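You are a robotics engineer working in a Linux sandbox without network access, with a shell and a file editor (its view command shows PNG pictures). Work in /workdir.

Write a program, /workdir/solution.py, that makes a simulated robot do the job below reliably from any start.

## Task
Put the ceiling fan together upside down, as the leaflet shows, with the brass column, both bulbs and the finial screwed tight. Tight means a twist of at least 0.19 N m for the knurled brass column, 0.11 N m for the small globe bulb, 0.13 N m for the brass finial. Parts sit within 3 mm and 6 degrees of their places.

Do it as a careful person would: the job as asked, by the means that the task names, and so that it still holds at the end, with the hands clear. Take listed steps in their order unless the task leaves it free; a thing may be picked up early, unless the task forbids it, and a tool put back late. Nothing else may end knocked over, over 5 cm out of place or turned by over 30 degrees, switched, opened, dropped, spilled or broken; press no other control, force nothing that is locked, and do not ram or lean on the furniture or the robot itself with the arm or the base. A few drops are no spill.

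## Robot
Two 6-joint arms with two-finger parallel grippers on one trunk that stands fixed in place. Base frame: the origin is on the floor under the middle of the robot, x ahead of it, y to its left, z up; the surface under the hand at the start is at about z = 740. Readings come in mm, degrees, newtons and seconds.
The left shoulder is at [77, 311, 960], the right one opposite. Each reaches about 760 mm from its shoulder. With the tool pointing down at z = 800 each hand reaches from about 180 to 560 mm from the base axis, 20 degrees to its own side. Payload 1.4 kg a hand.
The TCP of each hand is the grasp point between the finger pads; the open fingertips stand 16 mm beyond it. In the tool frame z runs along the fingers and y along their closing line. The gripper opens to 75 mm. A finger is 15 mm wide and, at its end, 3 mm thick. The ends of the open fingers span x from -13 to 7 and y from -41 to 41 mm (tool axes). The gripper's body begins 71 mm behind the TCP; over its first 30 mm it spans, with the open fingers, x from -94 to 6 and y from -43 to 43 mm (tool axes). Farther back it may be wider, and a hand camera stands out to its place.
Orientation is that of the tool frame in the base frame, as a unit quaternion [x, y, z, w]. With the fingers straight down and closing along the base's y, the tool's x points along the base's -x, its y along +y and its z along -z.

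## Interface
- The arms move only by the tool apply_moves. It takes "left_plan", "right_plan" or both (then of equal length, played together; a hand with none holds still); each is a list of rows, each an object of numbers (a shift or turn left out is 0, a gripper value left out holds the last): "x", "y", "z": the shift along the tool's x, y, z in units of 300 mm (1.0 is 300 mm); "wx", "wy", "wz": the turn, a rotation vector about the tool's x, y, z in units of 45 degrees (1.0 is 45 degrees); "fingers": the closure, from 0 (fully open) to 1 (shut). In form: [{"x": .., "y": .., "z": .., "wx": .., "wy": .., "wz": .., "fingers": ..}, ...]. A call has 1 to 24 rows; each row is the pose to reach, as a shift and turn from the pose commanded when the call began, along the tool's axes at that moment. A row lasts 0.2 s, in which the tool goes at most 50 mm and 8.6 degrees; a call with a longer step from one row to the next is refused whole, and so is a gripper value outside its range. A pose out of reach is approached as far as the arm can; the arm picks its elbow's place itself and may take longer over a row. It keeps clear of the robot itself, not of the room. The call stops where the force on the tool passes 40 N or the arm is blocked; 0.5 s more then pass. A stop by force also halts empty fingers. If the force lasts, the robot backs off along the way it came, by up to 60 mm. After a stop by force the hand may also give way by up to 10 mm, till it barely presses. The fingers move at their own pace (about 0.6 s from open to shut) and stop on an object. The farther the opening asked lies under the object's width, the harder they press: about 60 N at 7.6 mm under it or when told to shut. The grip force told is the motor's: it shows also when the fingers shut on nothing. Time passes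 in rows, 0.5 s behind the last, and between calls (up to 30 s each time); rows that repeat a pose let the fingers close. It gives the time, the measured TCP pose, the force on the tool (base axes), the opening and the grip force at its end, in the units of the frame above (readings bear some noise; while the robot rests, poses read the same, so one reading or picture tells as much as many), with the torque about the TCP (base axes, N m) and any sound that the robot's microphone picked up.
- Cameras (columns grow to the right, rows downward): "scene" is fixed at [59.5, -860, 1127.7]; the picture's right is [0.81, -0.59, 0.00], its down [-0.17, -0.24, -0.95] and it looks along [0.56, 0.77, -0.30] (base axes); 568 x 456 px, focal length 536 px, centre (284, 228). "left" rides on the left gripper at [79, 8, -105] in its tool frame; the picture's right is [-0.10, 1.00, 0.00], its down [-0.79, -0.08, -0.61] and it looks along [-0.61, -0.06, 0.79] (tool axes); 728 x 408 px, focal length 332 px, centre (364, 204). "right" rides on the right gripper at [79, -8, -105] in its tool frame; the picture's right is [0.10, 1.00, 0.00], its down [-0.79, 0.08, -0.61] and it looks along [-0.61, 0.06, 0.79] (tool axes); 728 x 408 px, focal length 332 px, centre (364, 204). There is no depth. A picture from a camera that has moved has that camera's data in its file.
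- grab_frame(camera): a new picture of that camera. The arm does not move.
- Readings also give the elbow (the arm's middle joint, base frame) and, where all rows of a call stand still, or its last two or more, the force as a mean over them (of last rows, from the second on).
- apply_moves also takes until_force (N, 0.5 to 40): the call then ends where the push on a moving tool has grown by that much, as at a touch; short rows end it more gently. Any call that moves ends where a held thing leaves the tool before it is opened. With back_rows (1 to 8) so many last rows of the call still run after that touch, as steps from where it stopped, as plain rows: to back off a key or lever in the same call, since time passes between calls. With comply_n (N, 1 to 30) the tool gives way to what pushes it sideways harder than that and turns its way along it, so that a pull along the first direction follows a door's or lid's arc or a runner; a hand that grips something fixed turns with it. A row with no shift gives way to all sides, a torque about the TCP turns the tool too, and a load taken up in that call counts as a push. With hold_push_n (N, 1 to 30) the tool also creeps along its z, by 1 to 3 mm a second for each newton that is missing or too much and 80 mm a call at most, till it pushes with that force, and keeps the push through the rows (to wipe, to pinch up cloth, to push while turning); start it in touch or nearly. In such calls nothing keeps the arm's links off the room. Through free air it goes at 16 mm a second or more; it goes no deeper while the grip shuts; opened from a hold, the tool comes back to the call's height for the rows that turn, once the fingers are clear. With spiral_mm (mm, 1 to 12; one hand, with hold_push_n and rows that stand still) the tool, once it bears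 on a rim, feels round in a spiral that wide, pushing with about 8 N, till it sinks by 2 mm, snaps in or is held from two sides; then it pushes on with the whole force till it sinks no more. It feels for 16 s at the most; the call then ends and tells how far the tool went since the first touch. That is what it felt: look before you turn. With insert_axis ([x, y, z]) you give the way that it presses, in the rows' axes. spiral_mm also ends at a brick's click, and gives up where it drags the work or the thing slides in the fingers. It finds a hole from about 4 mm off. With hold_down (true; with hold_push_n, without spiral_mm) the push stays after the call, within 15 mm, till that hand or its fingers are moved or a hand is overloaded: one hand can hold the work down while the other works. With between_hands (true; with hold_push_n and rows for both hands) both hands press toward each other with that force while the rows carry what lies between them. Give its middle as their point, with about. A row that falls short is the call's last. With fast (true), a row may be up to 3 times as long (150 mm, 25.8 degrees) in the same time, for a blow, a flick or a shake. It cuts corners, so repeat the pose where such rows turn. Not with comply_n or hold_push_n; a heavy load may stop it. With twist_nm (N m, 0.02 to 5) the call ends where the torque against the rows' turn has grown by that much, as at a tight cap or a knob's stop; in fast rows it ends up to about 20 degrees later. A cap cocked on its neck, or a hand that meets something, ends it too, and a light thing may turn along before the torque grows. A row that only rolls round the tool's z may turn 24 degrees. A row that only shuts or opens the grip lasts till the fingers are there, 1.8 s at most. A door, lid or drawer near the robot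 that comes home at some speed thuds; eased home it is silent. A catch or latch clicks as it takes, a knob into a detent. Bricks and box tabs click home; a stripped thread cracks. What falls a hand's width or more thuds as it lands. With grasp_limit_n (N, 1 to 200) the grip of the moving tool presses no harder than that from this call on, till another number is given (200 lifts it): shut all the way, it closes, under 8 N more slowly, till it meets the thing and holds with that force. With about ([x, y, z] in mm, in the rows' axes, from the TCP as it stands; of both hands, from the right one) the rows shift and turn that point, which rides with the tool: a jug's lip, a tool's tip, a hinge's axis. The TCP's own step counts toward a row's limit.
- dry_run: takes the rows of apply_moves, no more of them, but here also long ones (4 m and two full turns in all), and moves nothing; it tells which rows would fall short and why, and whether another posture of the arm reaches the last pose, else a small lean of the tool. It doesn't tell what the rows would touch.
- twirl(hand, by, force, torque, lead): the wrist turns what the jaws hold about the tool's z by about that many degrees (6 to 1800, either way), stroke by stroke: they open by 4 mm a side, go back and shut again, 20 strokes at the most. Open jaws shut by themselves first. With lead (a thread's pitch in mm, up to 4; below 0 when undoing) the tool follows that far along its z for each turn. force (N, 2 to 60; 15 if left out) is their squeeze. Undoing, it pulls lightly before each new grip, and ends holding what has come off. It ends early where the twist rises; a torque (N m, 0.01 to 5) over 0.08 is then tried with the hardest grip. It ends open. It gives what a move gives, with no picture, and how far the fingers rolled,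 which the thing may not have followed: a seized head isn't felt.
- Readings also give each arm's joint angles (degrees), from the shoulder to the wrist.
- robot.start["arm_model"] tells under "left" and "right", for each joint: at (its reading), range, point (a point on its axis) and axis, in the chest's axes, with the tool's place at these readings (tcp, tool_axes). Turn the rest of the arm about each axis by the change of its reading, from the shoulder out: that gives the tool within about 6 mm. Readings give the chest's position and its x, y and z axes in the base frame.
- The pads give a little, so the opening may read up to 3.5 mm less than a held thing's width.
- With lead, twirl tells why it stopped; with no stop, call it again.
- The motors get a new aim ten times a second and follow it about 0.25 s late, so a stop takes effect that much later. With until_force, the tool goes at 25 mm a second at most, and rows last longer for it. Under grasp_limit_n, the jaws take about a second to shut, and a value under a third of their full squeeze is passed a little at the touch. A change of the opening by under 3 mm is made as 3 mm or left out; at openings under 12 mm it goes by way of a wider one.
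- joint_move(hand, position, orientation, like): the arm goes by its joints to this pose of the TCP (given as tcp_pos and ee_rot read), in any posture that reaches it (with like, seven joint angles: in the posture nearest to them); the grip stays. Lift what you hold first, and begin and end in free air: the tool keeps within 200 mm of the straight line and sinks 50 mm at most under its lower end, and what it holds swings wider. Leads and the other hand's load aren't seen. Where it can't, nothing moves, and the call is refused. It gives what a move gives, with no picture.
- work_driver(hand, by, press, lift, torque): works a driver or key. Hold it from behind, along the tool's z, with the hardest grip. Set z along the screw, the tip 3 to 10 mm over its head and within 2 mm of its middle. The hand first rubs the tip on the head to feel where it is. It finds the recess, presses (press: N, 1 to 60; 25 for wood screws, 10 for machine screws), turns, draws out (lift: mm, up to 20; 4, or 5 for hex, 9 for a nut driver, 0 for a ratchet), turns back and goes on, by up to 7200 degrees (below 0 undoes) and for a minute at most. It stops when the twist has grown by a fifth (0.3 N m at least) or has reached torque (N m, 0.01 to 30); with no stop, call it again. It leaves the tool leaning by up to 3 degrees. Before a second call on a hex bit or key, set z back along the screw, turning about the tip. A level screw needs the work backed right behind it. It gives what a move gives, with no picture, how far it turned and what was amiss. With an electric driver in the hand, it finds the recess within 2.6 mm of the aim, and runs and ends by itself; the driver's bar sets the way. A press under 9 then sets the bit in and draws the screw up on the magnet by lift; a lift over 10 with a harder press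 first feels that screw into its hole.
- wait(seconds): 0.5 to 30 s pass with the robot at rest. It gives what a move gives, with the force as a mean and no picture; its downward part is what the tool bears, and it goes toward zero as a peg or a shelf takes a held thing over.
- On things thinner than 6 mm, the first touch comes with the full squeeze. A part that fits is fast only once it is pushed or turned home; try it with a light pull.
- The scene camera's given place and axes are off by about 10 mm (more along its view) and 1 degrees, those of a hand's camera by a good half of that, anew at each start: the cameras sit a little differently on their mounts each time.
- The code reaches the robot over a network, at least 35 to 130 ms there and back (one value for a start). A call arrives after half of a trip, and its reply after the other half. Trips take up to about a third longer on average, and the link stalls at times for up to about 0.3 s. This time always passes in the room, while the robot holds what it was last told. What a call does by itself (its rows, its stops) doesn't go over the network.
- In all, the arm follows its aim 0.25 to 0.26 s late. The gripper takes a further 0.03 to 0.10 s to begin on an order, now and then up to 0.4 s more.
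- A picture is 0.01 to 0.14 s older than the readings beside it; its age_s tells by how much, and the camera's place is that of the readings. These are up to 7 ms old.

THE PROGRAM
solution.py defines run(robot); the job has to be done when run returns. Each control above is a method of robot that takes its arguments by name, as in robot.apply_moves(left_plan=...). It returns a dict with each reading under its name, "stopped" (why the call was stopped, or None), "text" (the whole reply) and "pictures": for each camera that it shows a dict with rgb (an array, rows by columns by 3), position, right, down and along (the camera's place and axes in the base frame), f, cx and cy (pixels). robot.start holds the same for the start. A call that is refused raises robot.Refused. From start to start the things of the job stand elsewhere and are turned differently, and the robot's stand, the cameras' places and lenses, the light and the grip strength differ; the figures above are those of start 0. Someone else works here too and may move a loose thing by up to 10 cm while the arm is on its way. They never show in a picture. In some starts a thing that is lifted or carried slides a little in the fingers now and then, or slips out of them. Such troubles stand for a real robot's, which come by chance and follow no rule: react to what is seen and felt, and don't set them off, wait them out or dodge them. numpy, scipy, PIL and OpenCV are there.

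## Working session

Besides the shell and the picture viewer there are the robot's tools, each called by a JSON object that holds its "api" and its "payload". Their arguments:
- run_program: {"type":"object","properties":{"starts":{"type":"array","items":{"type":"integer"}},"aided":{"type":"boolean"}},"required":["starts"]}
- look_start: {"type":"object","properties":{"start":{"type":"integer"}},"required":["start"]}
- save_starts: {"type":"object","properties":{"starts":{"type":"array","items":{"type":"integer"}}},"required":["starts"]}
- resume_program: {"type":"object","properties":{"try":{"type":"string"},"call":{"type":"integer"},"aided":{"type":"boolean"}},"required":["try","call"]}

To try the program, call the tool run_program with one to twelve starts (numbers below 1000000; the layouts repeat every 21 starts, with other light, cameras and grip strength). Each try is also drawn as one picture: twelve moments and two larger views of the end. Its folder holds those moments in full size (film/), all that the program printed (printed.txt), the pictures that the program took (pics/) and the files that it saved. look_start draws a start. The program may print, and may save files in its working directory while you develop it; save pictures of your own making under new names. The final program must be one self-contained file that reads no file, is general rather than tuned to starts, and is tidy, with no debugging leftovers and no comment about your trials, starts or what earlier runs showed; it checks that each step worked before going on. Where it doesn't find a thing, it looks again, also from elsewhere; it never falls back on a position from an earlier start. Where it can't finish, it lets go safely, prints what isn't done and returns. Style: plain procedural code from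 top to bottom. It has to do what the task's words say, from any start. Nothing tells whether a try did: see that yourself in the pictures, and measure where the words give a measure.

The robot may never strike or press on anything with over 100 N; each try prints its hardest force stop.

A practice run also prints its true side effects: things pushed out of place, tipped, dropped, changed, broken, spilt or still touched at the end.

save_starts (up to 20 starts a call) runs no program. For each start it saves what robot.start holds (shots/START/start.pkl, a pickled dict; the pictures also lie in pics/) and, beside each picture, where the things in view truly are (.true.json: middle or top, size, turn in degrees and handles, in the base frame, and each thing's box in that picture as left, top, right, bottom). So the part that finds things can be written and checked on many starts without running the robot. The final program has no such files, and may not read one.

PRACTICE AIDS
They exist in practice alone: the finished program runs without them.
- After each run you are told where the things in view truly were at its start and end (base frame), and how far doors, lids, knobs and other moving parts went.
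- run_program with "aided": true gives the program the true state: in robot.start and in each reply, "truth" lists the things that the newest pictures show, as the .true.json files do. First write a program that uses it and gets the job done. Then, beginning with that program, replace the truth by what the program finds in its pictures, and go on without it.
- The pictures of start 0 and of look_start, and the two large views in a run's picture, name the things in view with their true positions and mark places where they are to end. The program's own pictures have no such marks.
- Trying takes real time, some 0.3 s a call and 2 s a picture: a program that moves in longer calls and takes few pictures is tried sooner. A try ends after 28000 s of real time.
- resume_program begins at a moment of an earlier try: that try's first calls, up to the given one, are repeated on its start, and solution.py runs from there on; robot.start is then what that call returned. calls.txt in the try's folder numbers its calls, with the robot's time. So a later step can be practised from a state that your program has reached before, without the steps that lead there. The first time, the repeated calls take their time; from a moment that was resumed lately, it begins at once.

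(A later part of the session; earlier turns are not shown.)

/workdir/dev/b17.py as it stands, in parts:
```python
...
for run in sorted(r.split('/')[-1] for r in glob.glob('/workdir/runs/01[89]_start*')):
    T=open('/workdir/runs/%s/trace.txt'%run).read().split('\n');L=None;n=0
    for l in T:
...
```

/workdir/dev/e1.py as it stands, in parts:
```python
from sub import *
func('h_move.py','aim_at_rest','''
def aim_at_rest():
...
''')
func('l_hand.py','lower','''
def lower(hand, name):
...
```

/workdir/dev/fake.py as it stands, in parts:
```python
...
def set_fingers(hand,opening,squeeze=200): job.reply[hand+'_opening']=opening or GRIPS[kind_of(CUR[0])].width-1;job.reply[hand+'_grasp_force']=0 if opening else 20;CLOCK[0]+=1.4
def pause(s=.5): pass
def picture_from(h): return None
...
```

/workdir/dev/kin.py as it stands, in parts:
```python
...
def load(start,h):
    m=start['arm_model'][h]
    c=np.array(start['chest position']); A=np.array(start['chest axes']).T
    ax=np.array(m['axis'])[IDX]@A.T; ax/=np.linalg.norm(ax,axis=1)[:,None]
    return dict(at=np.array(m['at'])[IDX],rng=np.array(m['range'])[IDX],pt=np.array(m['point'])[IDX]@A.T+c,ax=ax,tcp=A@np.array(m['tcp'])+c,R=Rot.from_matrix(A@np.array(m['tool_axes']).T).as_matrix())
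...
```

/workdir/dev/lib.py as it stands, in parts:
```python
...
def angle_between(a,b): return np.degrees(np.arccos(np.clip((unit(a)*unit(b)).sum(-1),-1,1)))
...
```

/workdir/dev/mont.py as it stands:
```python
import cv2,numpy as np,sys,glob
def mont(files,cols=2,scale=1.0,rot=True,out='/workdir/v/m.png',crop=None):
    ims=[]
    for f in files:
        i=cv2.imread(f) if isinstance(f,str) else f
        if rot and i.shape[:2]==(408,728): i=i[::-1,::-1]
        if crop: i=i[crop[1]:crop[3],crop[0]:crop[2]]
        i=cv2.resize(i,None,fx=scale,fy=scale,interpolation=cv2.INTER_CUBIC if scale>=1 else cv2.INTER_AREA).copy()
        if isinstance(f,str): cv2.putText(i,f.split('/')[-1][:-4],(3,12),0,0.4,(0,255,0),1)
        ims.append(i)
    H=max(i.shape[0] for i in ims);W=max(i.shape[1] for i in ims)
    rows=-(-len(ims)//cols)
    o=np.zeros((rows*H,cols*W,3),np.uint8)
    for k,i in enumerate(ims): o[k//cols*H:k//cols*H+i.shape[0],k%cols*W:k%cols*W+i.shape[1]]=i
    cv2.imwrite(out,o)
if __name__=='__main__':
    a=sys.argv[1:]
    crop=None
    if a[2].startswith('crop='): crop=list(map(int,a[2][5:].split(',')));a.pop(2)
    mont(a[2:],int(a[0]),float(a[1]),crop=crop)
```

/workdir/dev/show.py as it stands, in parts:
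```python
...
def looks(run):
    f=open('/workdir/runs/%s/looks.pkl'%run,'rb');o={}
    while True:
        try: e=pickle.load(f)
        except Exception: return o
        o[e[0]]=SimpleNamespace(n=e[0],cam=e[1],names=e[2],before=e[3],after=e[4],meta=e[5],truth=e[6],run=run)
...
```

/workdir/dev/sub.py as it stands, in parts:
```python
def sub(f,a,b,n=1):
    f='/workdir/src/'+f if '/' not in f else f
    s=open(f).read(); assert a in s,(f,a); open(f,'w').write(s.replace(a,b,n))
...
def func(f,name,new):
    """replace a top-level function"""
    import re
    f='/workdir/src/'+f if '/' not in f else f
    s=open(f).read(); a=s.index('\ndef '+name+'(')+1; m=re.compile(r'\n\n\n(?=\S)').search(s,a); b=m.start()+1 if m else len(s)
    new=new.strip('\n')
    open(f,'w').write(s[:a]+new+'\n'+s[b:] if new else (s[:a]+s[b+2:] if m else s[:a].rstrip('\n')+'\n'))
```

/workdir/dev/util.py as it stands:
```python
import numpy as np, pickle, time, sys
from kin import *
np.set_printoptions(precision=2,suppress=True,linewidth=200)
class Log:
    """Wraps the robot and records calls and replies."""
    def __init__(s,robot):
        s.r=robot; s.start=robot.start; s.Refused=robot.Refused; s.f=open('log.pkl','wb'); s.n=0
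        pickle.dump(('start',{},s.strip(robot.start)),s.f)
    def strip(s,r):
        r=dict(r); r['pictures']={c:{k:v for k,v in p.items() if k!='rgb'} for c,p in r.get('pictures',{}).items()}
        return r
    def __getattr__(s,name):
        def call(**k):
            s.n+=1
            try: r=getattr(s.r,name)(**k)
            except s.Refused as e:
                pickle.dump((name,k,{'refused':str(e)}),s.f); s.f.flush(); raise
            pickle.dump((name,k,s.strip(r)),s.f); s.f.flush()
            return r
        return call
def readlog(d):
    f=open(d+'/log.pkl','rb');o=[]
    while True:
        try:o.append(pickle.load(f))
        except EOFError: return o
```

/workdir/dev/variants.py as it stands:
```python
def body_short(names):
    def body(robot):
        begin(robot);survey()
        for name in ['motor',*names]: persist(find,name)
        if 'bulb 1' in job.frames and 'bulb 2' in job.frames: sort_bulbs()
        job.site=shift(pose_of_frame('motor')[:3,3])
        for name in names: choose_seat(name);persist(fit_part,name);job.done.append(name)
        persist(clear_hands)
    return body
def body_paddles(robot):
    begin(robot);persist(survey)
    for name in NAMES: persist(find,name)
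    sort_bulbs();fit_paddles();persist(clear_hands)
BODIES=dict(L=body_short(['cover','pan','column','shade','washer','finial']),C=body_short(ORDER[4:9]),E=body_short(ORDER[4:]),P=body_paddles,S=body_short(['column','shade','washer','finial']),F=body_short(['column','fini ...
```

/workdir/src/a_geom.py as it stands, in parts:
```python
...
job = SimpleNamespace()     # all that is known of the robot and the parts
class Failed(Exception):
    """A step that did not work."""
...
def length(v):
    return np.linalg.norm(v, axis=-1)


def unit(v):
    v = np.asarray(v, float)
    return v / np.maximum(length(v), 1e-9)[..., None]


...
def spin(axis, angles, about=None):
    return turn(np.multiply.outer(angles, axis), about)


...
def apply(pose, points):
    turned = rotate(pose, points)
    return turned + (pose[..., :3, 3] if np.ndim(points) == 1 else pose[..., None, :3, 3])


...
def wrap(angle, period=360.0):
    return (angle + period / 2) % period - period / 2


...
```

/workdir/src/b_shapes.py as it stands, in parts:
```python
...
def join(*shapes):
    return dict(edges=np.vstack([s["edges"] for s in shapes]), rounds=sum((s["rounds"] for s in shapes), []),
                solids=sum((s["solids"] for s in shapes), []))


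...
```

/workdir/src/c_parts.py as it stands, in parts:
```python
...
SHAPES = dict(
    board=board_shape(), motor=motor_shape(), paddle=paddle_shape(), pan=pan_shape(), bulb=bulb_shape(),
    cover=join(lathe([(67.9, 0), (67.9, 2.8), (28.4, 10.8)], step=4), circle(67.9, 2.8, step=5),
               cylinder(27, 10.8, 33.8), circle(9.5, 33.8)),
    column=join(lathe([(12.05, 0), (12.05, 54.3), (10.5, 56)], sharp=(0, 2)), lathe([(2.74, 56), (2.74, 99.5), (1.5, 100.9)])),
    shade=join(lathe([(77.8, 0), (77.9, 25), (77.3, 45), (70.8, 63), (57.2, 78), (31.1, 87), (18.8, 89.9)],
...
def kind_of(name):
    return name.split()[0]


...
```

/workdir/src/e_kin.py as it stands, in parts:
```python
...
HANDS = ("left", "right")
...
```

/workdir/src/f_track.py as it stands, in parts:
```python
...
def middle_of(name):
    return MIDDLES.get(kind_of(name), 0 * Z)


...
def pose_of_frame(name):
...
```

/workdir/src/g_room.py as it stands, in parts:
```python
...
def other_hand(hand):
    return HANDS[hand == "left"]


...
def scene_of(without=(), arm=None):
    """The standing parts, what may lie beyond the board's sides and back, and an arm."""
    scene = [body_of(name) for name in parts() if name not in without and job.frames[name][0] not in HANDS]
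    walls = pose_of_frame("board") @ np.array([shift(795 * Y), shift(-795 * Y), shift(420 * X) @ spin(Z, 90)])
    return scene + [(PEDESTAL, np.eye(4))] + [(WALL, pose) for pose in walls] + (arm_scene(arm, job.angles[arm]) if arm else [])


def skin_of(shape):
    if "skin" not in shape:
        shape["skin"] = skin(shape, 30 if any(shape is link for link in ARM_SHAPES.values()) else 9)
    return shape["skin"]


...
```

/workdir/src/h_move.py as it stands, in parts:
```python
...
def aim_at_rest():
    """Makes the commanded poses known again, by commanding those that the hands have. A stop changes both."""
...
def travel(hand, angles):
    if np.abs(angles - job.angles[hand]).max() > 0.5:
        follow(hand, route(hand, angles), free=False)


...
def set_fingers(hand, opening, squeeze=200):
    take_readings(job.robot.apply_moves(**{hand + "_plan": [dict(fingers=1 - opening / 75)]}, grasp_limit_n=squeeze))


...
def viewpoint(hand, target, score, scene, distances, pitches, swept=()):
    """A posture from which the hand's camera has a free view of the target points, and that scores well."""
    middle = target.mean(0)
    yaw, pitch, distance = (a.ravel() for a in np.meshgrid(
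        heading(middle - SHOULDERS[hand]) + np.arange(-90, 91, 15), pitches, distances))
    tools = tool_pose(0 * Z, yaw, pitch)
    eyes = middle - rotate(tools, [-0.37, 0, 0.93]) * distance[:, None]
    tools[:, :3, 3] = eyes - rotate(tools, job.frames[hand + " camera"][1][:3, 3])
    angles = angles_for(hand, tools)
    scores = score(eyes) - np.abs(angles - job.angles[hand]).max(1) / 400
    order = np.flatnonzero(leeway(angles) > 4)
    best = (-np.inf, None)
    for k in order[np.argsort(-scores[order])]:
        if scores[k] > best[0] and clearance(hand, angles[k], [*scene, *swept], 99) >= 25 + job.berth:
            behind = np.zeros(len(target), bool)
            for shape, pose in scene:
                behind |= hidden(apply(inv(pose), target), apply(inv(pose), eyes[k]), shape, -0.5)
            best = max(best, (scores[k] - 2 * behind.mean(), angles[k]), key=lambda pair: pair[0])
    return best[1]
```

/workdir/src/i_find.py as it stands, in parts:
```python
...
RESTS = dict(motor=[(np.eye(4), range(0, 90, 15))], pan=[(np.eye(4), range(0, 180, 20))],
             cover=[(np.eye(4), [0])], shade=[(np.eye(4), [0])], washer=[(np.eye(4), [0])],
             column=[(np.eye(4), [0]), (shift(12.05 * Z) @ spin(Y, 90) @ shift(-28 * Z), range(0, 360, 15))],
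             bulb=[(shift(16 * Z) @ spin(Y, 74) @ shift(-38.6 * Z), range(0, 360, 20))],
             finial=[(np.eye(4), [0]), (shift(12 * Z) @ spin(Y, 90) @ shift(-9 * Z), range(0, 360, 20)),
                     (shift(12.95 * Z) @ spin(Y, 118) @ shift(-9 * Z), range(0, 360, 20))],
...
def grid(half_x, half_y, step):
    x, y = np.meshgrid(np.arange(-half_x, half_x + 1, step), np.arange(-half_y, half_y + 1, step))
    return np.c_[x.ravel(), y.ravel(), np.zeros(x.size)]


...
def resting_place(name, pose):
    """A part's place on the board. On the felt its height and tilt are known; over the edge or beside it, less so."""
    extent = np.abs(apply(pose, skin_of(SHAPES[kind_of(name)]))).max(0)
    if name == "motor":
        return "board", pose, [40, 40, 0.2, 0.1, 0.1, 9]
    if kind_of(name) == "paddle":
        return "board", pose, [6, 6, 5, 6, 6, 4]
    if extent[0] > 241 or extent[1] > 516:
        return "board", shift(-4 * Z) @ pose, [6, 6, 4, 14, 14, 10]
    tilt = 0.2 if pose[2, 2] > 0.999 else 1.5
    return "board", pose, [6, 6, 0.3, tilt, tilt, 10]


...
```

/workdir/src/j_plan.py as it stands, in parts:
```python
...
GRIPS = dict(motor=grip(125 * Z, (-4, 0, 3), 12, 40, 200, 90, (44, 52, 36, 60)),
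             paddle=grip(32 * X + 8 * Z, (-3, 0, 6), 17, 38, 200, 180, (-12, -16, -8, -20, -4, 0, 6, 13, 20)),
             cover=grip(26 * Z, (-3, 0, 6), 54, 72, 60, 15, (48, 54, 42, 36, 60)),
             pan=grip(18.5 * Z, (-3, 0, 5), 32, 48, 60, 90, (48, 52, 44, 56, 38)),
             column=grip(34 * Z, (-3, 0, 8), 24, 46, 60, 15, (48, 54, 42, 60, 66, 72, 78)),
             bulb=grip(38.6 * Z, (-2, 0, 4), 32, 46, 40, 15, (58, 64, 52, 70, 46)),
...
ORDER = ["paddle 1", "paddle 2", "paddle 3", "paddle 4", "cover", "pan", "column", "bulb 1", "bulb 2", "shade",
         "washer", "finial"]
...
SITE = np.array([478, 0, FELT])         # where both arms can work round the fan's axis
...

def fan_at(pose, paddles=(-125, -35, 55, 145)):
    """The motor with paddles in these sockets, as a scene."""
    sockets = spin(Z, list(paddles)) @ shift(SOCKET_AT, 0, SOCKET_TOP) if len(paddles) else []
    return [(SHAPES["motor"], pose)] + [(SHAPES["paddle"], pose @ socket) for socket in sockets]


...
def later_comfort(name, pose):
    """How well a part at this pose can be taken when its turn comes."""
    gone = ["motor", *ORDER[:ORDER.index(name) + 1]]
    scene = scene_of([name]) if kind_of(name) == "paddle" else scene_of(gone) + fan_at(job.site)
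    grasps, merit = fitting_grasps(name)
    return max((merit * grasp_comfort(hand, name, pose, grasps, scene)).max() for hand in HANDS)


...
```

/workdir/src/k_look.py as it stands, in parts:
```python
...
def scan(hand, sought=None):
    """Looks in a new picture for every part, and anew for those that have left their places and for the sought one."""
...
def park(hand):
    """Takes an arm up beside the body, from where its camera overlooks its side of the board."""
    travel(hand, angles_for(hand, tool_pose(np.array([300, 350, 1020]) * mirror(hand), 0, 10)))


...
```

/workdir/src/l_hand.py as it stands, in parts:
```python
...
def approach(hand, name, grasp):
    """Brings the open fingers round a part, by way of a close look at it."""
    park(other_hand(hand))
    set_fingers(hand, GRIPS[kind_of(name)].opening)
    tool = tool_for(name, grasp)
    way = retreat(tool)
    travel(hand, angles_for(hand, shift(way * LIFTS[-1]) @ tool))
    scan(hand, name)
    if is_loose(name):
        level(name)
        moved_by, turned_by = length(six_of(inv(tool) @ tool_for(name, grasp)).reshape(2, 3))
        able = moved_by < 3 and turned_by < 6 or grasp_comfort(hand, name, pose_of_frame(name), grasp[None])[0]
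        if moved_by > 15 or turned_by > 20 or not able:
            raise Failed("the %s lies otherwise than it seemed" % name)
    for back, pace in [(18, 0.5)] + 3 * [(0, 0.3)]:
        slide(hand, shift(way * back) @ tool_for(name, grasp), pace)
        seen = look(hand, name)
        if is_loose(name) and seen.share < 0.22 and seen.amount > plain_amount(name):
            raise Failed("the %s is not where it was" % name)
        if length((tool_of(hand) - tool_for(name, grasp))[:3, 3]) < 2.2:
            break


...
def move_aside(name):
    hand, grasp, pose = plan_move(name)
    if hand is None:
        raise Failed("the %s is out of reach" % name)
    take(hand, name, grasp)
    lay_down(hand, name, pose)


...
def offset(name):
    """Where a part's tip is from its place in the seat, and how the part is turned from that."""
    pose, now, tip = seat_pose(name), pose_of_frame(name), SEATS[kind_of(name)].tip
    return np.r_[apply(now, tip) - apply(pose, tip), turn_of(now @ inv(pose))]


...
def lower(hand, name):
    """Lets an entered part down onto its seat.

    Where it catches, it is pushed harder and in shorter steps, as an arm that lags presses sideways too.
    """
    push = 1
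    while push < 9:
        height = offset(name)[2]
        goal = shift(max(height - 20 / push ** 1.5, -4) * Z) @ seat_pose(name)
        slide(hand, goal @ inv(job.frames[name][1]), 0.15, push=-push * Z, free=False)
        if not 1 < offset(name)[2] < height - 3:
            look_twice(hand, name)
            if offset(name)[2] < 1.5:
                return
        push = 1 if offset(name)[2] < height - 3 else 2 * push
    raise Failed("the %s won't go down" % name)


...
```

```bash
cd /workdir/dev; cat > e2.py <<'EOF'
from sub import *
sub('h_move.py','''    best = (-np.inf, None)
''','''    best, room = (-np.inf, None), 25 + job.berth
''')
sub('h_move.py','[*scene, *swept], 99) >= 25 + job.berth','[*scene, *swept], room) >= room')
sub('l_hand.py','''    push = 1
    while push < 9:
        height''','''    push = 1
    for _ in range(14):
        height''')
sub('l_hand.py','''        push = 1 if offset(name)[2] < height - 3 else 2 * push
''','''        push = 1 if offset(name)[2] < height - 3 else min(2 * push, 8)
''')
sub('l_hand.py','''    park(other_hand(hand))
    set_fingers(hand, GRIPS[kind_of(name)].opening)
''','''    park(other_hand(hand))
    aim_at_rest()
    set_fingers(hand, GRIPS[kind_of(name)].opening)
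''')
sub('j_plan.py','def fan_at(pose, paddles=(-125, -35, 55, 145)):','def fan_at(pose, paddles):')
sub('j_plan.py','''    """How well a part at this pose can be taken when its turn comes."""
    gone = ["motor", *ORDER[:ORDER.index(name) + 1]]
    scene = scene_of([name]) if kind_of(name) == "paddle" else scene_of(gone) + fan_at(job.site)
''','''    """How well a part at this pose can be taken when its turn comes, though the fan stand a little turned."""
    fan = fan_at(job.site, np.add.outer([-125, -35, 55, 145], [-6, 6]).ravel())
    gone = ["motor", *ORDER[:ORDER.index(name) + 1]]
    scene = scene_of([name]) if kind_of(name) == "paddle" else scene_of(gone) + fan
''')
func('k_look.py','find','''
def inspect(spot, sought=None):
    """Looks closely, and from above if it can be, at a spot on the table."""
    hand = HANDS[int(spot[1] < 0)]
    park(other_hand(hand))
    angles = viewpoint(hand, spot + grid(40, 40, 40), lambda eyes: unit(eyes - spot)[:, 2] - length(eyes - spot) / 500,
                       scene_of([sought], other_hand(hand)), distances=(250, 320, 400), pitches=(0, 15, 35, 50, 65))
    if angles is not None:
        travel(hand, angles)
        scan(hand, sought)


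def find(name):
    """Looks at one patch of the table after another till a part is found."""
    spots = apply(pose_of_frame("board"), grid(190, 540, 95)) + 12 * Z
    while name not in job.frames and len(spots):
        spot = spots[length(spots - job.last_seen.get(name, SITE)).argmin()]
        spots = spots[length(spots - spot) > 100]
        inspect(spot)
    if name not in job.frames:
        raise Failed("the %s is nowhere to be seen" % name)
''')
sub('l_hand.py','''    if hand is None:
        raise Failed("the %s is out of reach" % name)
''','''    if hand is None:
        inspect(apply(pose_of_frame(name), middle_of(name)), name)
        raise Failed("the %s is out of reach" % name)
''')
sub('i_find.py','''    extent = np.abs(apply(pose, skin_of(SHAPES[kind_of(name)]))).max(0)
''','''    points = apply(pose, skin_of(SHAPES[kind_of(name)]))
    extent = np.abs(points[points[:, 2] < points[:, 2].min() + 3]).max(0)
''')
EOF
python e2.py; grep -n "fan_at(" ../src/*.py fake.py | cut -c1-150; sed -n 40,110p fake.py; cat both.sh
```

```text
../src/j_plan.py:160:def fan_at(pose, paddles):
../src/j_plan.py:170:    way = [body for pose in straight(pose_of_frame("motor"), job.site, 25) for body in fan_at(pose, ())]
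../src/j_plan.py:171:    return way + fan_at(job.site, (-150, -137, -125, *range(-95, 146, 15)))
../src/j_plan.py:176:    fan = fan_at(job.site, np.add.outer([-125, -35, 55, 145], [-6, 6]).ravel())
../src/j_plan.py:233:        costs += 12 * (gap_of(name, shift(-spots) @ pose_of_frame(name), fan_at(np.eye(4), ()), 20) < 9)
../src/j_plan.py:251:        way = [body for pose in straight(pose_of_frame("motor"), poses[k], 20) for body in fan_at(pose, sockets)]
../src/j_plan.py:252:        way += fan_at(poses[k], [heading(job.seats[name][1][:3, 3])])
        return r
    globals()[name]=g
for n in 'route approach put_in shove enter screw_tight move_aside'.split(): wrapf(n)
wrapf('lay_down',lambda r,h,n,p:(V or os.environ.get('L') or n in job.seats) and note('%s->%s%s'%(n,p[:2,3].round().astype(int),'^' if p[2,2]>.99 else '')))
wrapf('best_stand',lambda r,n,p:V and note(n,'stand',six_of(shift(-p[:3,3])@r@inv(p)@shift(p[:3,3]))[[0,1,5]].round().astype(int)))
wrapf('best_fitting_grasp',lambda r,n:(V or r[0]<.2) and note('%s %s%.2f'%(n,(r[1] or '-')[0],r[0])+('(g%.2f s%.2f p%.0f)'%(grasp_comfort(r[1],n,pose_of_frame(n),r[2][None])[0],best_seat_pose(r[1],n,r[2])[0],pitch_of(r[2])) if r[1] else '')))
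_btg=best_turning_grasp
wrapf('best_turning_grasp',lambda r,n:V and note('turn %s %s'%(n,r[0][0]),joint_angles(r[0],pose_of_frame(n)@r[1]).round()))
wrapf('viewpoint',lambda r,*a:r is None and note('no view',CUR[0]))
_watch=watch
def watch(h,n,p):
    _watch(h,n,p)
    if os.environ.get('W'):
        own=SEATS[kind_of(n)];m=apply(p,own.tip)+own.entry*Z;e=pose_of_frame(h+' camera')[:3,3]-m;o=pose_of_frame(other_hand(h)+' camera')[:3,3]-m
        keep=job.angles[other_hand(h)];job.angles[other_hand(h)]=posture_for(other_hand(h),n,shift(own.entry*Z)@p)
        pic=dict(f=332.,centre=np.array([363.5,203.5]),floor=np.zeros((408,728)))
        am=lambda x:visible_lines(pic,*view_of(h,x))['weights'].sum()
        note('W %s d%.0f e%.0f a%.0f n%.0f'%(n,length(e),90-angle_between(e,Z),angle_between(e,o),am(n)));job.angles[other_hand(h)]=keep
exec(open('/workdir/dev/variants.py').read())
if os.environ.get('VAR'):
    def run(r):
        try: BODIES[os.environ['VAR']](r)
        except Failed as e: print('Stopped',e)
def explain(h,n,g):
    sc,p=best_seat_pose(h,n,g);st=seating_stages(n,p)@g;A=angles_for(h,st);fan=['motor',*job.done];op=GRIPS[kind_of(n)].width+12
    for a in A:
        links=true_links(h,a[None]);pts=points_of(bodies_of(h,op)[1:5],links).astype(np.float32);tips=length(pts[0]-links[0,6,:3,3])<op/2+18
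        o=[(gaps(pts[:,~tips],[body_of(x)],12)[0].round(1),x) for x in parts() if x!=n]+[(gaps(pts[:,~tips],[(PEDESTAL,np.eye(4))],12)[0].round(1),'ped')]
        note('\n   ',a.round(),'lee %.0f'%leeway(a),'tips %.1f'%gaps(pts[:,tips],[body_of(x) for x in fan],9)[0],min(o))
if os.environ.get('X'):
    _bf=best_fitting_grasp
    def best_fitting_grasp(n):
        r=_bf(n)
        if r[1] and best_seat_pose(r[1],n,r[2])[0]<.4: explain(r[1],n,r[2])
        return r
_tk=take
def take(h,n,g):
    if kind_of(n)=='bulb':
        a=np.degrees(np.arcsin(abs(g[2,1])));d=apply(inv(g),GRIPS['bulb'].point)[2]
        if a>35 or d>7: note('%s askew %.0f depth %.0f'%(n,a,d))
    _tk(h,n,g)
for k in eval(sys.argv[1]):
    _s=sight;t0=time.time();OUT.clear();CLOCK[0]=0;setup(k,k+int(sys.argv[2]));job.last_seen={};job.shunned=[]
    def begin(robot): pass
    run(None);print(k,'robot %.0f s, cpu %.0f s:'%(CLOCK[0],time.time()-t0),'' if V else ' | '.join(dict.fromkeys(OUT)).replace('paddle ','P').replace('bulb ','B'),flush=True)
cd /workdir/dev
(timeout 570 python fake.py "list($1)[::2]" $2 > /tmp/f0.txt 2>&1) & timeout 570 python fake.py "list($1)[1::2]" $2 > /tmp/f1.txt 2>&1; wait; cat /tmp/f0.txt /tmp/f1.txt | grep -v 'is tight' | sed 's/Not done.*//' | cut -c1-${3:-420}
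```

```bash
cd /workdir; sed -i 's/^def pause(s=.5): pass/def pause(s=.5): pass\ndef aim_at_rest(): CLOCK[0]+=1.5/' dev/fake.py; grep -E "left the|thud|crack" runs/01[6789]_start*/trace.txt | sed 's/runs\///;s/\/trace.txt//;s/  */ /g' | cut -c1-130; sleep 420; tail -n1 dev/b6_0.txt dev/b6_1.txt
```

```text
016_start44: 64.5 SOUND heard: thud, thud
016_start49: 361.8 SOUND heard: thud
016_start55: 320.0 SOUND heard: thud
017_start66: 279.0 SOUND heard: thud
017_start66: 279.0 STOPPED stopped in row 9 (right hand): the held thing left the tool; the commanded pose is now the measured one
017_start66: 279.8 FAILED in lay_down : the right arm was stopped: stopped in row 9 (right hand): the held thing left the tool; th
017_start74: 128.4 STOPPED stopped in row 5 (right hand): the held thing left the tool; the commanded pose is now the measured one
017_start74: 129.2 FAILED in lay_down : the right arm was stopped: stopped in row 5 (right hand): the held thing left the tool; th
017_start74: 214.0 STOPPED stopped in row 8 (right hand): the held thing left the tool; the commanded pose is now the measured one
017_start74: 214.8 FAILED in take : the right arm was stopped: stopped in row 8 (right hand): the held thing left the tool; the co
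018_start101:1338.0 STOPPED stopped in row 7 (right hand): the held thing left the tool; the commanded pose is now the measured on
018_start101:1338.8 FAILED in take : the right arm was stopped: stopped in row 7 (right hand): the held thing left the tool; the c
018_start88: 304.9 STOPPED stopped in row 7 (right hand): the held thing left the tool; the commanded pose is now the measured one
018_start88: 305.7 FAILED in take : the right arm was stopped: stopped in row 7 (right hand): the held thing left the tool; the co
018_start88: 875.7 STOPPED stopped in row 8 (left hand): the held thing left the tool; the commanded pose is now the measured one
018_start88: 876.5 FAILED in take : the left arm was stopped: stopped in row 8 (left hand): the held thing left the tool; the comm
018_start88:1542.1 STOPPED stopped in row 6 (left hand): the held thing left the tool; the commanded pose is now the measured one
018_start88:1542.9 FAILED in take : the left arm was stopped: stopped in row 6 (left hand): the held thing left the tool; the comm
018_start89: 174.3 SOUND heard: thud
018_start89: 174.3 STOPPED stopped in row 11 (right hand): the held thing left the tool; the commanded pose is now the measured on
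018_start89: 175.1 FAILED in put_in : the right arm was stopped: stopped in row 11 (right hand): the held thing left the tool; the
018_start89: 416.1 STOPPED stopped in row 6 (right hand): the held thing left the tool; the commanded pose is now the measured one
018_start89: 416.9 FAILED in lay_down : the right arm was stopped: stopped in row 6 (right hand): the held thing left the tool; th
018_start90: 634.7 SOUND heard: thud
018_start90: 634.7 STOPPED stopped in row 8 (left hand): the held thing left the tool; the commanded pose is now the measured one
018_start90: 635.5 FAILED in put_in : the left arm was stopped: stopped in row 8 (left hand): the held thing left the tool; the co
==> dev/b6_0.txt <==
019_start95 607

==> dev/b6_1.txt <==
019_start99 618
```

```bash
cd /workdir/dev; sleep 20; pgrep -f b6.py; cat > b18.py <<'EOF'
from lib import *
D=pickle.load(open('votes0.pkl','rb'))+pickle.load(open('votes1.pkl','rb'))
import collections
ep=collections.defaultdict(list)
for d in D:
    t=d['truth']
    if t is None or length(np.array(t['centre'])-d['c'])>35: continue
    key=None
    for k in ep:
        if k[0]==d['run'] and k[1]==kind_of(d['name']) and length(np.array(k[2])-t['centre'])<2.5 and abs(wrap(k[3]-t['yaw']))<8: key=k
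    ep[key or (d['run'],kind_of(d['name']),tuple(t['centre']),t['yaw'])].append(d)
H=np.arange(0,360,5)
def curve(d):
    r=d['rows'];r=r[(r[:,1]>60)&(r[:,1]<105)]
    return (r[:,4][None]-(wrap(H[:,None]-r[:,0][None])/12)**2).max(1)
E=[]
for k,v in ep.items():
    tot=sum(curve(d) for d in v);best=H[tot.argmax()];margin=tot.max()-tot[np.abs(wrap(H-best))>50].max()
    E.append(SimpleNamespace(key=k,looks=v,head=best,margin=margin))
if __name__=='__main__':
  for kind in('bulb','finial'):
    good=[e for e in E if e.key[1]==kind and len(e.looks)>=3 and e.margin>4]
    print(kind,len([e for e in E if e.key[1]==kind]),len(good))
    # single look accuracy by amount
    rows=[]
    for e in good:
        for d in e.looks:
            c=curve(d);ok=np.abs(wrap(H-e.head))<25;far=np.abs(wrap(H-e.head))>40
            rows.append((d['rows'][:,2].max(),c[ok].max()-c[far].max(),d['sought'],abs(wrap(d['head']-e.head))>30,d['rows'][np.abs(wrap(d['rows'][:,0]-e.head)).argmin(),3]))
    rows=np.array(rows,float)
    for a,b in((0,18),(18,25),(25,35),(35,50),(50,200)):
        r=rows[(rows[:,0]>=a)&(rows[:,0]<b)]
        if len(r): print('  amount',a,b,'n',len(r),'margin pct',np.percentile(r[:,1],[0,3,10,25,50,75]).round(1),'logged wrong',int(r[:,3].sum()),'true share',np.percentile(r[:,4],[10,50,90]).round(2))
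    for e in good:
        if any(abs(wrap(d['head']-e.head))>30 for d in e.looks): print(e.key[0][-3:],e.head,' '.join('%s%d:%s(%d/%.2f %+.0f)'%('*'*d['sought'],d['n'],'X' if abs(wrap(d['head']-e.head))>30 else 'ok',d['am'],d['sh'],curve(d)[np.abs(wrap(H-e.head))<25].max()-d['ev']) for d in e.looks[:9]))
EOF
python b18.py
```

```text
bulb 90 86
  amount 0 18 n 10 margin pct [-1.2 -1.1 -0.9 -0.8  0.1  2.7] logged wrong 5 true share [0.27 0.58 0.81]
  amount 18 25 n 64 margin pct [-2.4 -2.  -1.   0.   1.3  1.9] logged wrong 14 true share [0.34 0.45 0.57]
  amount 25 35 n 210 margin pct [-3.5 -1.4 -0.6  0.4  1.5  3. ] logged wrong 32 true share [0.43 0.56 0.69]
  amount 35 50 n 237 margin pct [-2.9 -1.7 -1.   0.5  3.1  5. ] logged wrong 12 true share [0.42 0.61 0.76]
  amount 50 200 n 300 margin pct [-5.4 -2.6 -0.4  1.5  4.   9. ] logged wrong 14 true share [0.5  0.62 0.72]
t84 125 2:X(20/0.49 -0) 3:X(18/0.44 +2) 5:X(21/0.34 +3) 6:X(24/0.38 +6) 7:X(31/0.32 +9) *16:ok(52/0.61 +0) *19:ok(45/0.65 +0) *22:ok(42/0.70 -0)
t84 130 38:X(40/0.61 -0) 47:ok(47/0.71 -0) 81:ok(26/0.81 -0) 95:ok(20/0.68 -0) 98:ok(30/0.68 -0) 100:ok(20/0.68 -0) 105:ok(15/0.73 -1) 136:ok(51/0.73 -0) 155:ok(34/0.61 -0)
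t88 250 15:X(61/0.52 -1) *16:ok(60/0.63 +1) 18:ok(30/0.67 +0) 32:ok(51/0.73 -0) 50:ok(29/0.52 +0) 61:ok(30/0.68 -0) 66:ok(60/0.54 +0) 70:ok(30/0.64 -0) 71:ok(34/0.50 -0)
t90 80 4:X(17/0.39 +3) 5:X(21/0.45 +3) 7:X(21/0.62 +4) 16:X(23/0.51 +3) 17:X(16/0.45 +3) 18:X(24/0.33 +6) *19:ok(50/0.59 +0) 20:ok(26/0.40 +0) 21:ok(24/0.55 -0)
t90 325 5:ok(33/0.66 -0) 8:ok(26/0.69 +0) 15:X(30/0.51 +1) *16:ok(56/0.62 -0) 18:ok(26/0.67 -0) 21:ok(26/0.68 +0) 29:ok(20/0.42 +0) 41:ok(20/0.78 +0) 42:ok(27/0.67 +0)
t94 160 5:ok(35/0.58 -0) 8:ok(27/0.59 -0) 9:ok(34/0.57 +0) *16:ok(60/0.60 -1) 18:ok(29/0.47 +4) *19:X(60/0.62 -3) 21:X(30/0.51 +2) *22:ok(57/0.67 -0) 24:ok(27/0.58 -0)
100 80 2:X(25/0.57 -0) 6:X(32/0.38 +7) 7:X(30/0.33 +7) 8:X(15/0.23 +2) *17:X(37/0.51 +4)
115 35 5:X(28/0.48 -0) 6:X(33/0.50 +1) 7:X(21/0.43 +3) 8:X(14/0.46 +1) 9:X(25/0.38 +3) 17:X(12/0.35 +3) 23:X(27/0.46 +1) 24:X(47/0.56 +2) 29:X(27/0.43 +1)
t91 135 1:ok(21/0.54 +1) 5:ok(39/0.64 -0) 8:ok(26/0.64 -0) 9:ok(34/0.56 +1) 22:ok(23/0.46 +0) 23:ok(23/0.43 -0) 29:ok(51/0.66 +0) 35:ok(28/0.47 +0) 36:ok(48/0.70 -0)
t85 230 1:ok(26/0.42 +0) 5:ok(36/0.70 -0) 8:ok(33/0.48 +0) 9:ok(43/0.45 -0) 24:ok(48/0.60 +0) 30:ok(24/0.90 -1) 37:ok(51/0.59 +2) 38:ok(61/0.53 +0) *57:X(62/0.65 -4)
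t85 50 76:ok(59/0.70 -0) 85:ok(18/0.80 -0) 86:ok(41/0.79 +0) 92:ok(61/0.60 -1) 93:ok(37/0.48 +1) 105:ok(55/0.57 -1) 123:ok(38/0.39 +1) 129:X(13/0.35 +0) 201:ok(29/0.61 +0)
t89 345 5:X(24/0.67 +0) 6:X(37/0.56 +5) 7:X(26/0.52 +6) 8:X(15/0.55 +3) 9:X(25/0.42 +2) *16:ok(57/0.66 -0) 17:ok(24/0.58 +0) 18:ok(21/0.60 -0) *19:ok(59/0.65 -2)
t98 250 22:ok(61/0.62 -1) 31:X(55/0.52 -1) 38:ok(51/0.69 +0) 58:ok(31/0.64 +0) 61:ok(30/0.65 -0) 64:ok(30/0.65 +0) 71:ok(30/0.66 -0) 74:ok(31/0.64 +0) 75:ok(34/0.48 -0)
t98 5 *72:X(59/0.47 -4) 73:X(17/0.40 +3) 75:X(28/0.33 +3) 79:X(38/0.42 -0) 80:X(42/0.46 +1) 86:X(43/0.49 -0) 89:X(22/0.69 -1) 108:X(16/0.30 +0) 115:X(14/0.32 -0)
102 255 108:ok(36/0.54 +1) 109:ok(28/0.28 +5) 158:X(58/0.52 +0) 164:X(20/0.50 -0) 208:X(24/0.47 -2) *244:ok(51/0.64 -0) 246:ok(27/0.59 -0) *247:ok(50/0.65 +1)
119 135 2:X(22/0.37 +2) 3:X(15/0.32 +1) 6:X(25/0.41 +5) 7:X(32/0.40 +5) 15:X(18/0.58 +1) 35:X(16/0.58 -0) *54:ok(52/0.52 -0) 55:ok(15/0.42 -0) *57:ok(52/0.62 -2)
t99 220 23:X(36/0.63 +0) 30:ok(51/0.67 +0) 48:ok(23/0.47 -0) 53:ok(56/0.60 +0) *71:ok(51/0.65 -0)
finial 42 40
  amount 0 18 n 2 margin pct [1.6 1.7 1.8 2.1 2.5 3. ] logged wrong 0 true share [0.58 0.6  0.62]
  amount 18 25 n 7 margin pct [-1.1 -0.4  1.2  2.9  3.4  4.4] logged wrong 0 true share [0.42 0.63 0.65]
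  amount 25 35 n 113 margin pct [-7.9 -1.  -0.4  1.2  2.6  4.1] logged wrong 1 true share [0.33 0.46 0.63]
  amount 35 50 n 123 margin pct [-1.4  0.8  1.6  3.2  4.8  6.5] logged wrong 3 true share [0.41 0.53 0.7 ]
  amount 50 200 n 142 margin pct [-3.7  0.8  6.   8.8 12.  13.2] logged wrong 3 true share [0.33 0.61 0.75]
104 175 334:ok(24/0.44 -0) *335:X(39/0.50 -4) 337:X(23/0.34 +1) *338:ok(39/0.40 -0) 340:ok(24/0.42 +1) *341:X(41/0.43 -3) 343:X(23/0.30 +3) 363:ok(25/0.42 -0) *364:X(39/0.51 -4)
109 320 1:ok(28/0.42 +0) 8:ok(24/0.51 -0) 9:ok(21/0.71 -0) 25:ok(26/0.67 -0) 40:ok(47/0.66 +0) 94:ok(16/0.53 -0) 100:ok(41/0.43 +0) 223:ok(24/0.45 +0) 315:ok(23/0.46 +2)
```

```bash
cd /workdir/dev; cat > b19.py <<'EOF'
from b18 import *
def axis(h,t): return np.c_[np.sin(np.radians(t))*np.cos(np.radians(h)),np.sin(np.radians(t))*np.sin(np.radians(h)),np.cos(np.radians(t))]
def sim(prior,hyst,clip,amin,keep):
    w=dict(star=0,plan=0,n=0,all=0);bad=[]
    for e in E:
        if e.margin<4 or len(e.looks)<2: continue
        kind=e.key[1];P=np.vstack([spin(Z,list(h))@r for r,h in RESTS[kind]])[:,:3,2]
        d=e.looks[0];cur=axis(d['head'],d['tilt'])[0];votes=None;true=axis(e.head,74 if kind=='bulb' else 90)[0]
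        for d in e.looks:
            before=angle_between(cur,true)>32
            if d['am']>amin:
                ev=d['rows'][:,4];votes=(prior*P@cur if votes is None else votes)+ev
                now=(P@cur).argmax();k=votes.argmax()
                if votes[now]<votes[k]-hyst: cur=axis(*d['rows'][k,:2])[0]
                elif angle_between(axis(*d['rows'][now,:2])[0],cur)<25: cur=axis(*d['rows'][now,:2])[0]
                votes=(votes-votes.max()).clip(-clip,0)
            wrong=angle_between(cur,true)>32;w['all']+=wrong
            if d['sought']:
                w['n']+=1;w['star']+=wrong;w['plan']+=before and d is not e.looks[0]
                if wrong: bad.append('%s#%d'%(d['run'][-3:],d['n']))
                votes=None if votes is None else votes*keep
    return w,bad
for a in [(0,2,12,16,1),(0,2,12,16,.5),(1,2,12,16,.5),(2,2,12,16,.5),(1,1,12,16,.5),(1,3,12,16,.5),(1,2,6,16,.5),(1,2,20,16,.5),(1,2,12,22,.5),(1,2,12,12,.5),(1,2,12,16,0),(2,1,8,16,1),(2,1,12,16,1)]:
    print(a,*sim(*a))
print('logged',sum(d['sought'] and abs(wrap(d['head']-e.head))>32 for e in E if e.margin>=4 and len(e.looks)>1 for d in e.looks),sum(abs(wrap(d['head']-e.head))>32 for e in E if e.margin>=4 and len(e.looks)>1 for d in e.looks))
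EOF
python b19.py | sed 's/np.int64//g'
```

```text
(0, 2, 12, 16, 1) {'star': (8), 'plan': (7), 'n': 140, 'all': (40)} ['101#311', '101#314', '101#317', '104#335', '104#338', '104#341', '104#364', 't98#72']
(0, 2, 12, 16, 0.5) {'star': (8), 'plan': (7), 'n': 140, 'all': (39)} ['101#311', '101#314', '101#317', '104#335', '104#338', '104#341', '104#364', 't98#72']
(1, 2, 12, 16, 0.5) {'star': (8), 'plan': (7), 'n': 140, 'all': (39)} ['101#311', '101#314', '101#317', '104#335', '104#338', '104#341', '104#364', 't98#72']
(2, 2, 12, 16, 0.5) {'star': (8), 'plan': (7), 'n': 140, 'all': (42)} ['101#311', '101#314', '101#317', '104#335', '104#338', '104#341', '104#364', 't98#72']
(1, 1, 12, 16, 0.5) {'star': (8), 'plan': (7), 'n': 140, 'all': (37)} ['101#311', '101#314', '101#317', '104#335', '104#338', '104#341', '104#364', 't98#72']
(1, 3, 12, 16, 0.5) {'star': (8), 'plan': (7), 'n': 140, 'all': (42)} ['101#311', '101#314', '101#317', '104#335', '104#338', '104#341', '104#364', 't98#72']
(1, 2, 6, 16, 0.5) {'star': (8), 'plan': (7), 'n': 140, 'all': (43)} ['101#311', '101#314', '101#317', '104#335', '104#338', '104#341', '104#364', 't98#72']
(1, 2, 20, 16, 0.5) {'star': (8), 'plan': (7), 'n': 140, 'all': (39)} ['101#311', '101#314', '101#317', '104#335', '104#338', '104#341', '104#364', 't98#72']
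(1, 2, 12, 22, 0.5) {'star': (8), 'plan': (7), 'n': 140, 'all': (48)} ['101#311', '101#314', '101#317', '104#335', '104#338', '104#341', '104#364', 't98#72']
(1, 2, 12, 12, 0.5) {'star': (8), 'plan': (7), 'n': 140, 'all': (38)} ['101#311', '101#314', '101#317', '104#335', '104#338', '104#341', '104#364', 't98#72']
(1, 2, 12, 16, 0) {'star': (8), 'plan': (7), 'n': 140, 'all': (39)} ['101#311', '101#314', '101#317', '104#335', '104#338', '104#341', '104#364', 't98#72']
(2, 1, 8, 16, 1) {'star': (8), 'plan': (7), 'n': 140, 'all': (41)} ['101#311', '101#314', '101#317', '104#335', '104#338', '104#341', '104#364', 't98#72']
(2, 1, 12, 16, 1) {'star': (8), 'plan': (7), 'n': 140, 'all': (39)} ['101#311', '101#314', '101#317', '104#335', '104#338', '104#341', '104#364', 't98#72']
logged 10 84
```

```bash
cd /workdir; ls; wc -l src/*
```

```text
dev
old
pics
runs
shots
solution.py
src
start0
v
    93 src/a_geom.py
   158 src/b_shapes.py
   125 src/c_parts.py
   154 src/d_edges.py
    45 src/e_kin.py
   225 src/f_track.py
   151 src/g_room.py
   136 src/h_move.py
   119 src/i_find.py
   288 src/j_plan.py
   147 src/k_look.py
   295 src/l_hand.py
   102 src/m_screw.py
   166 src/z_run.py
  2204 total
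```

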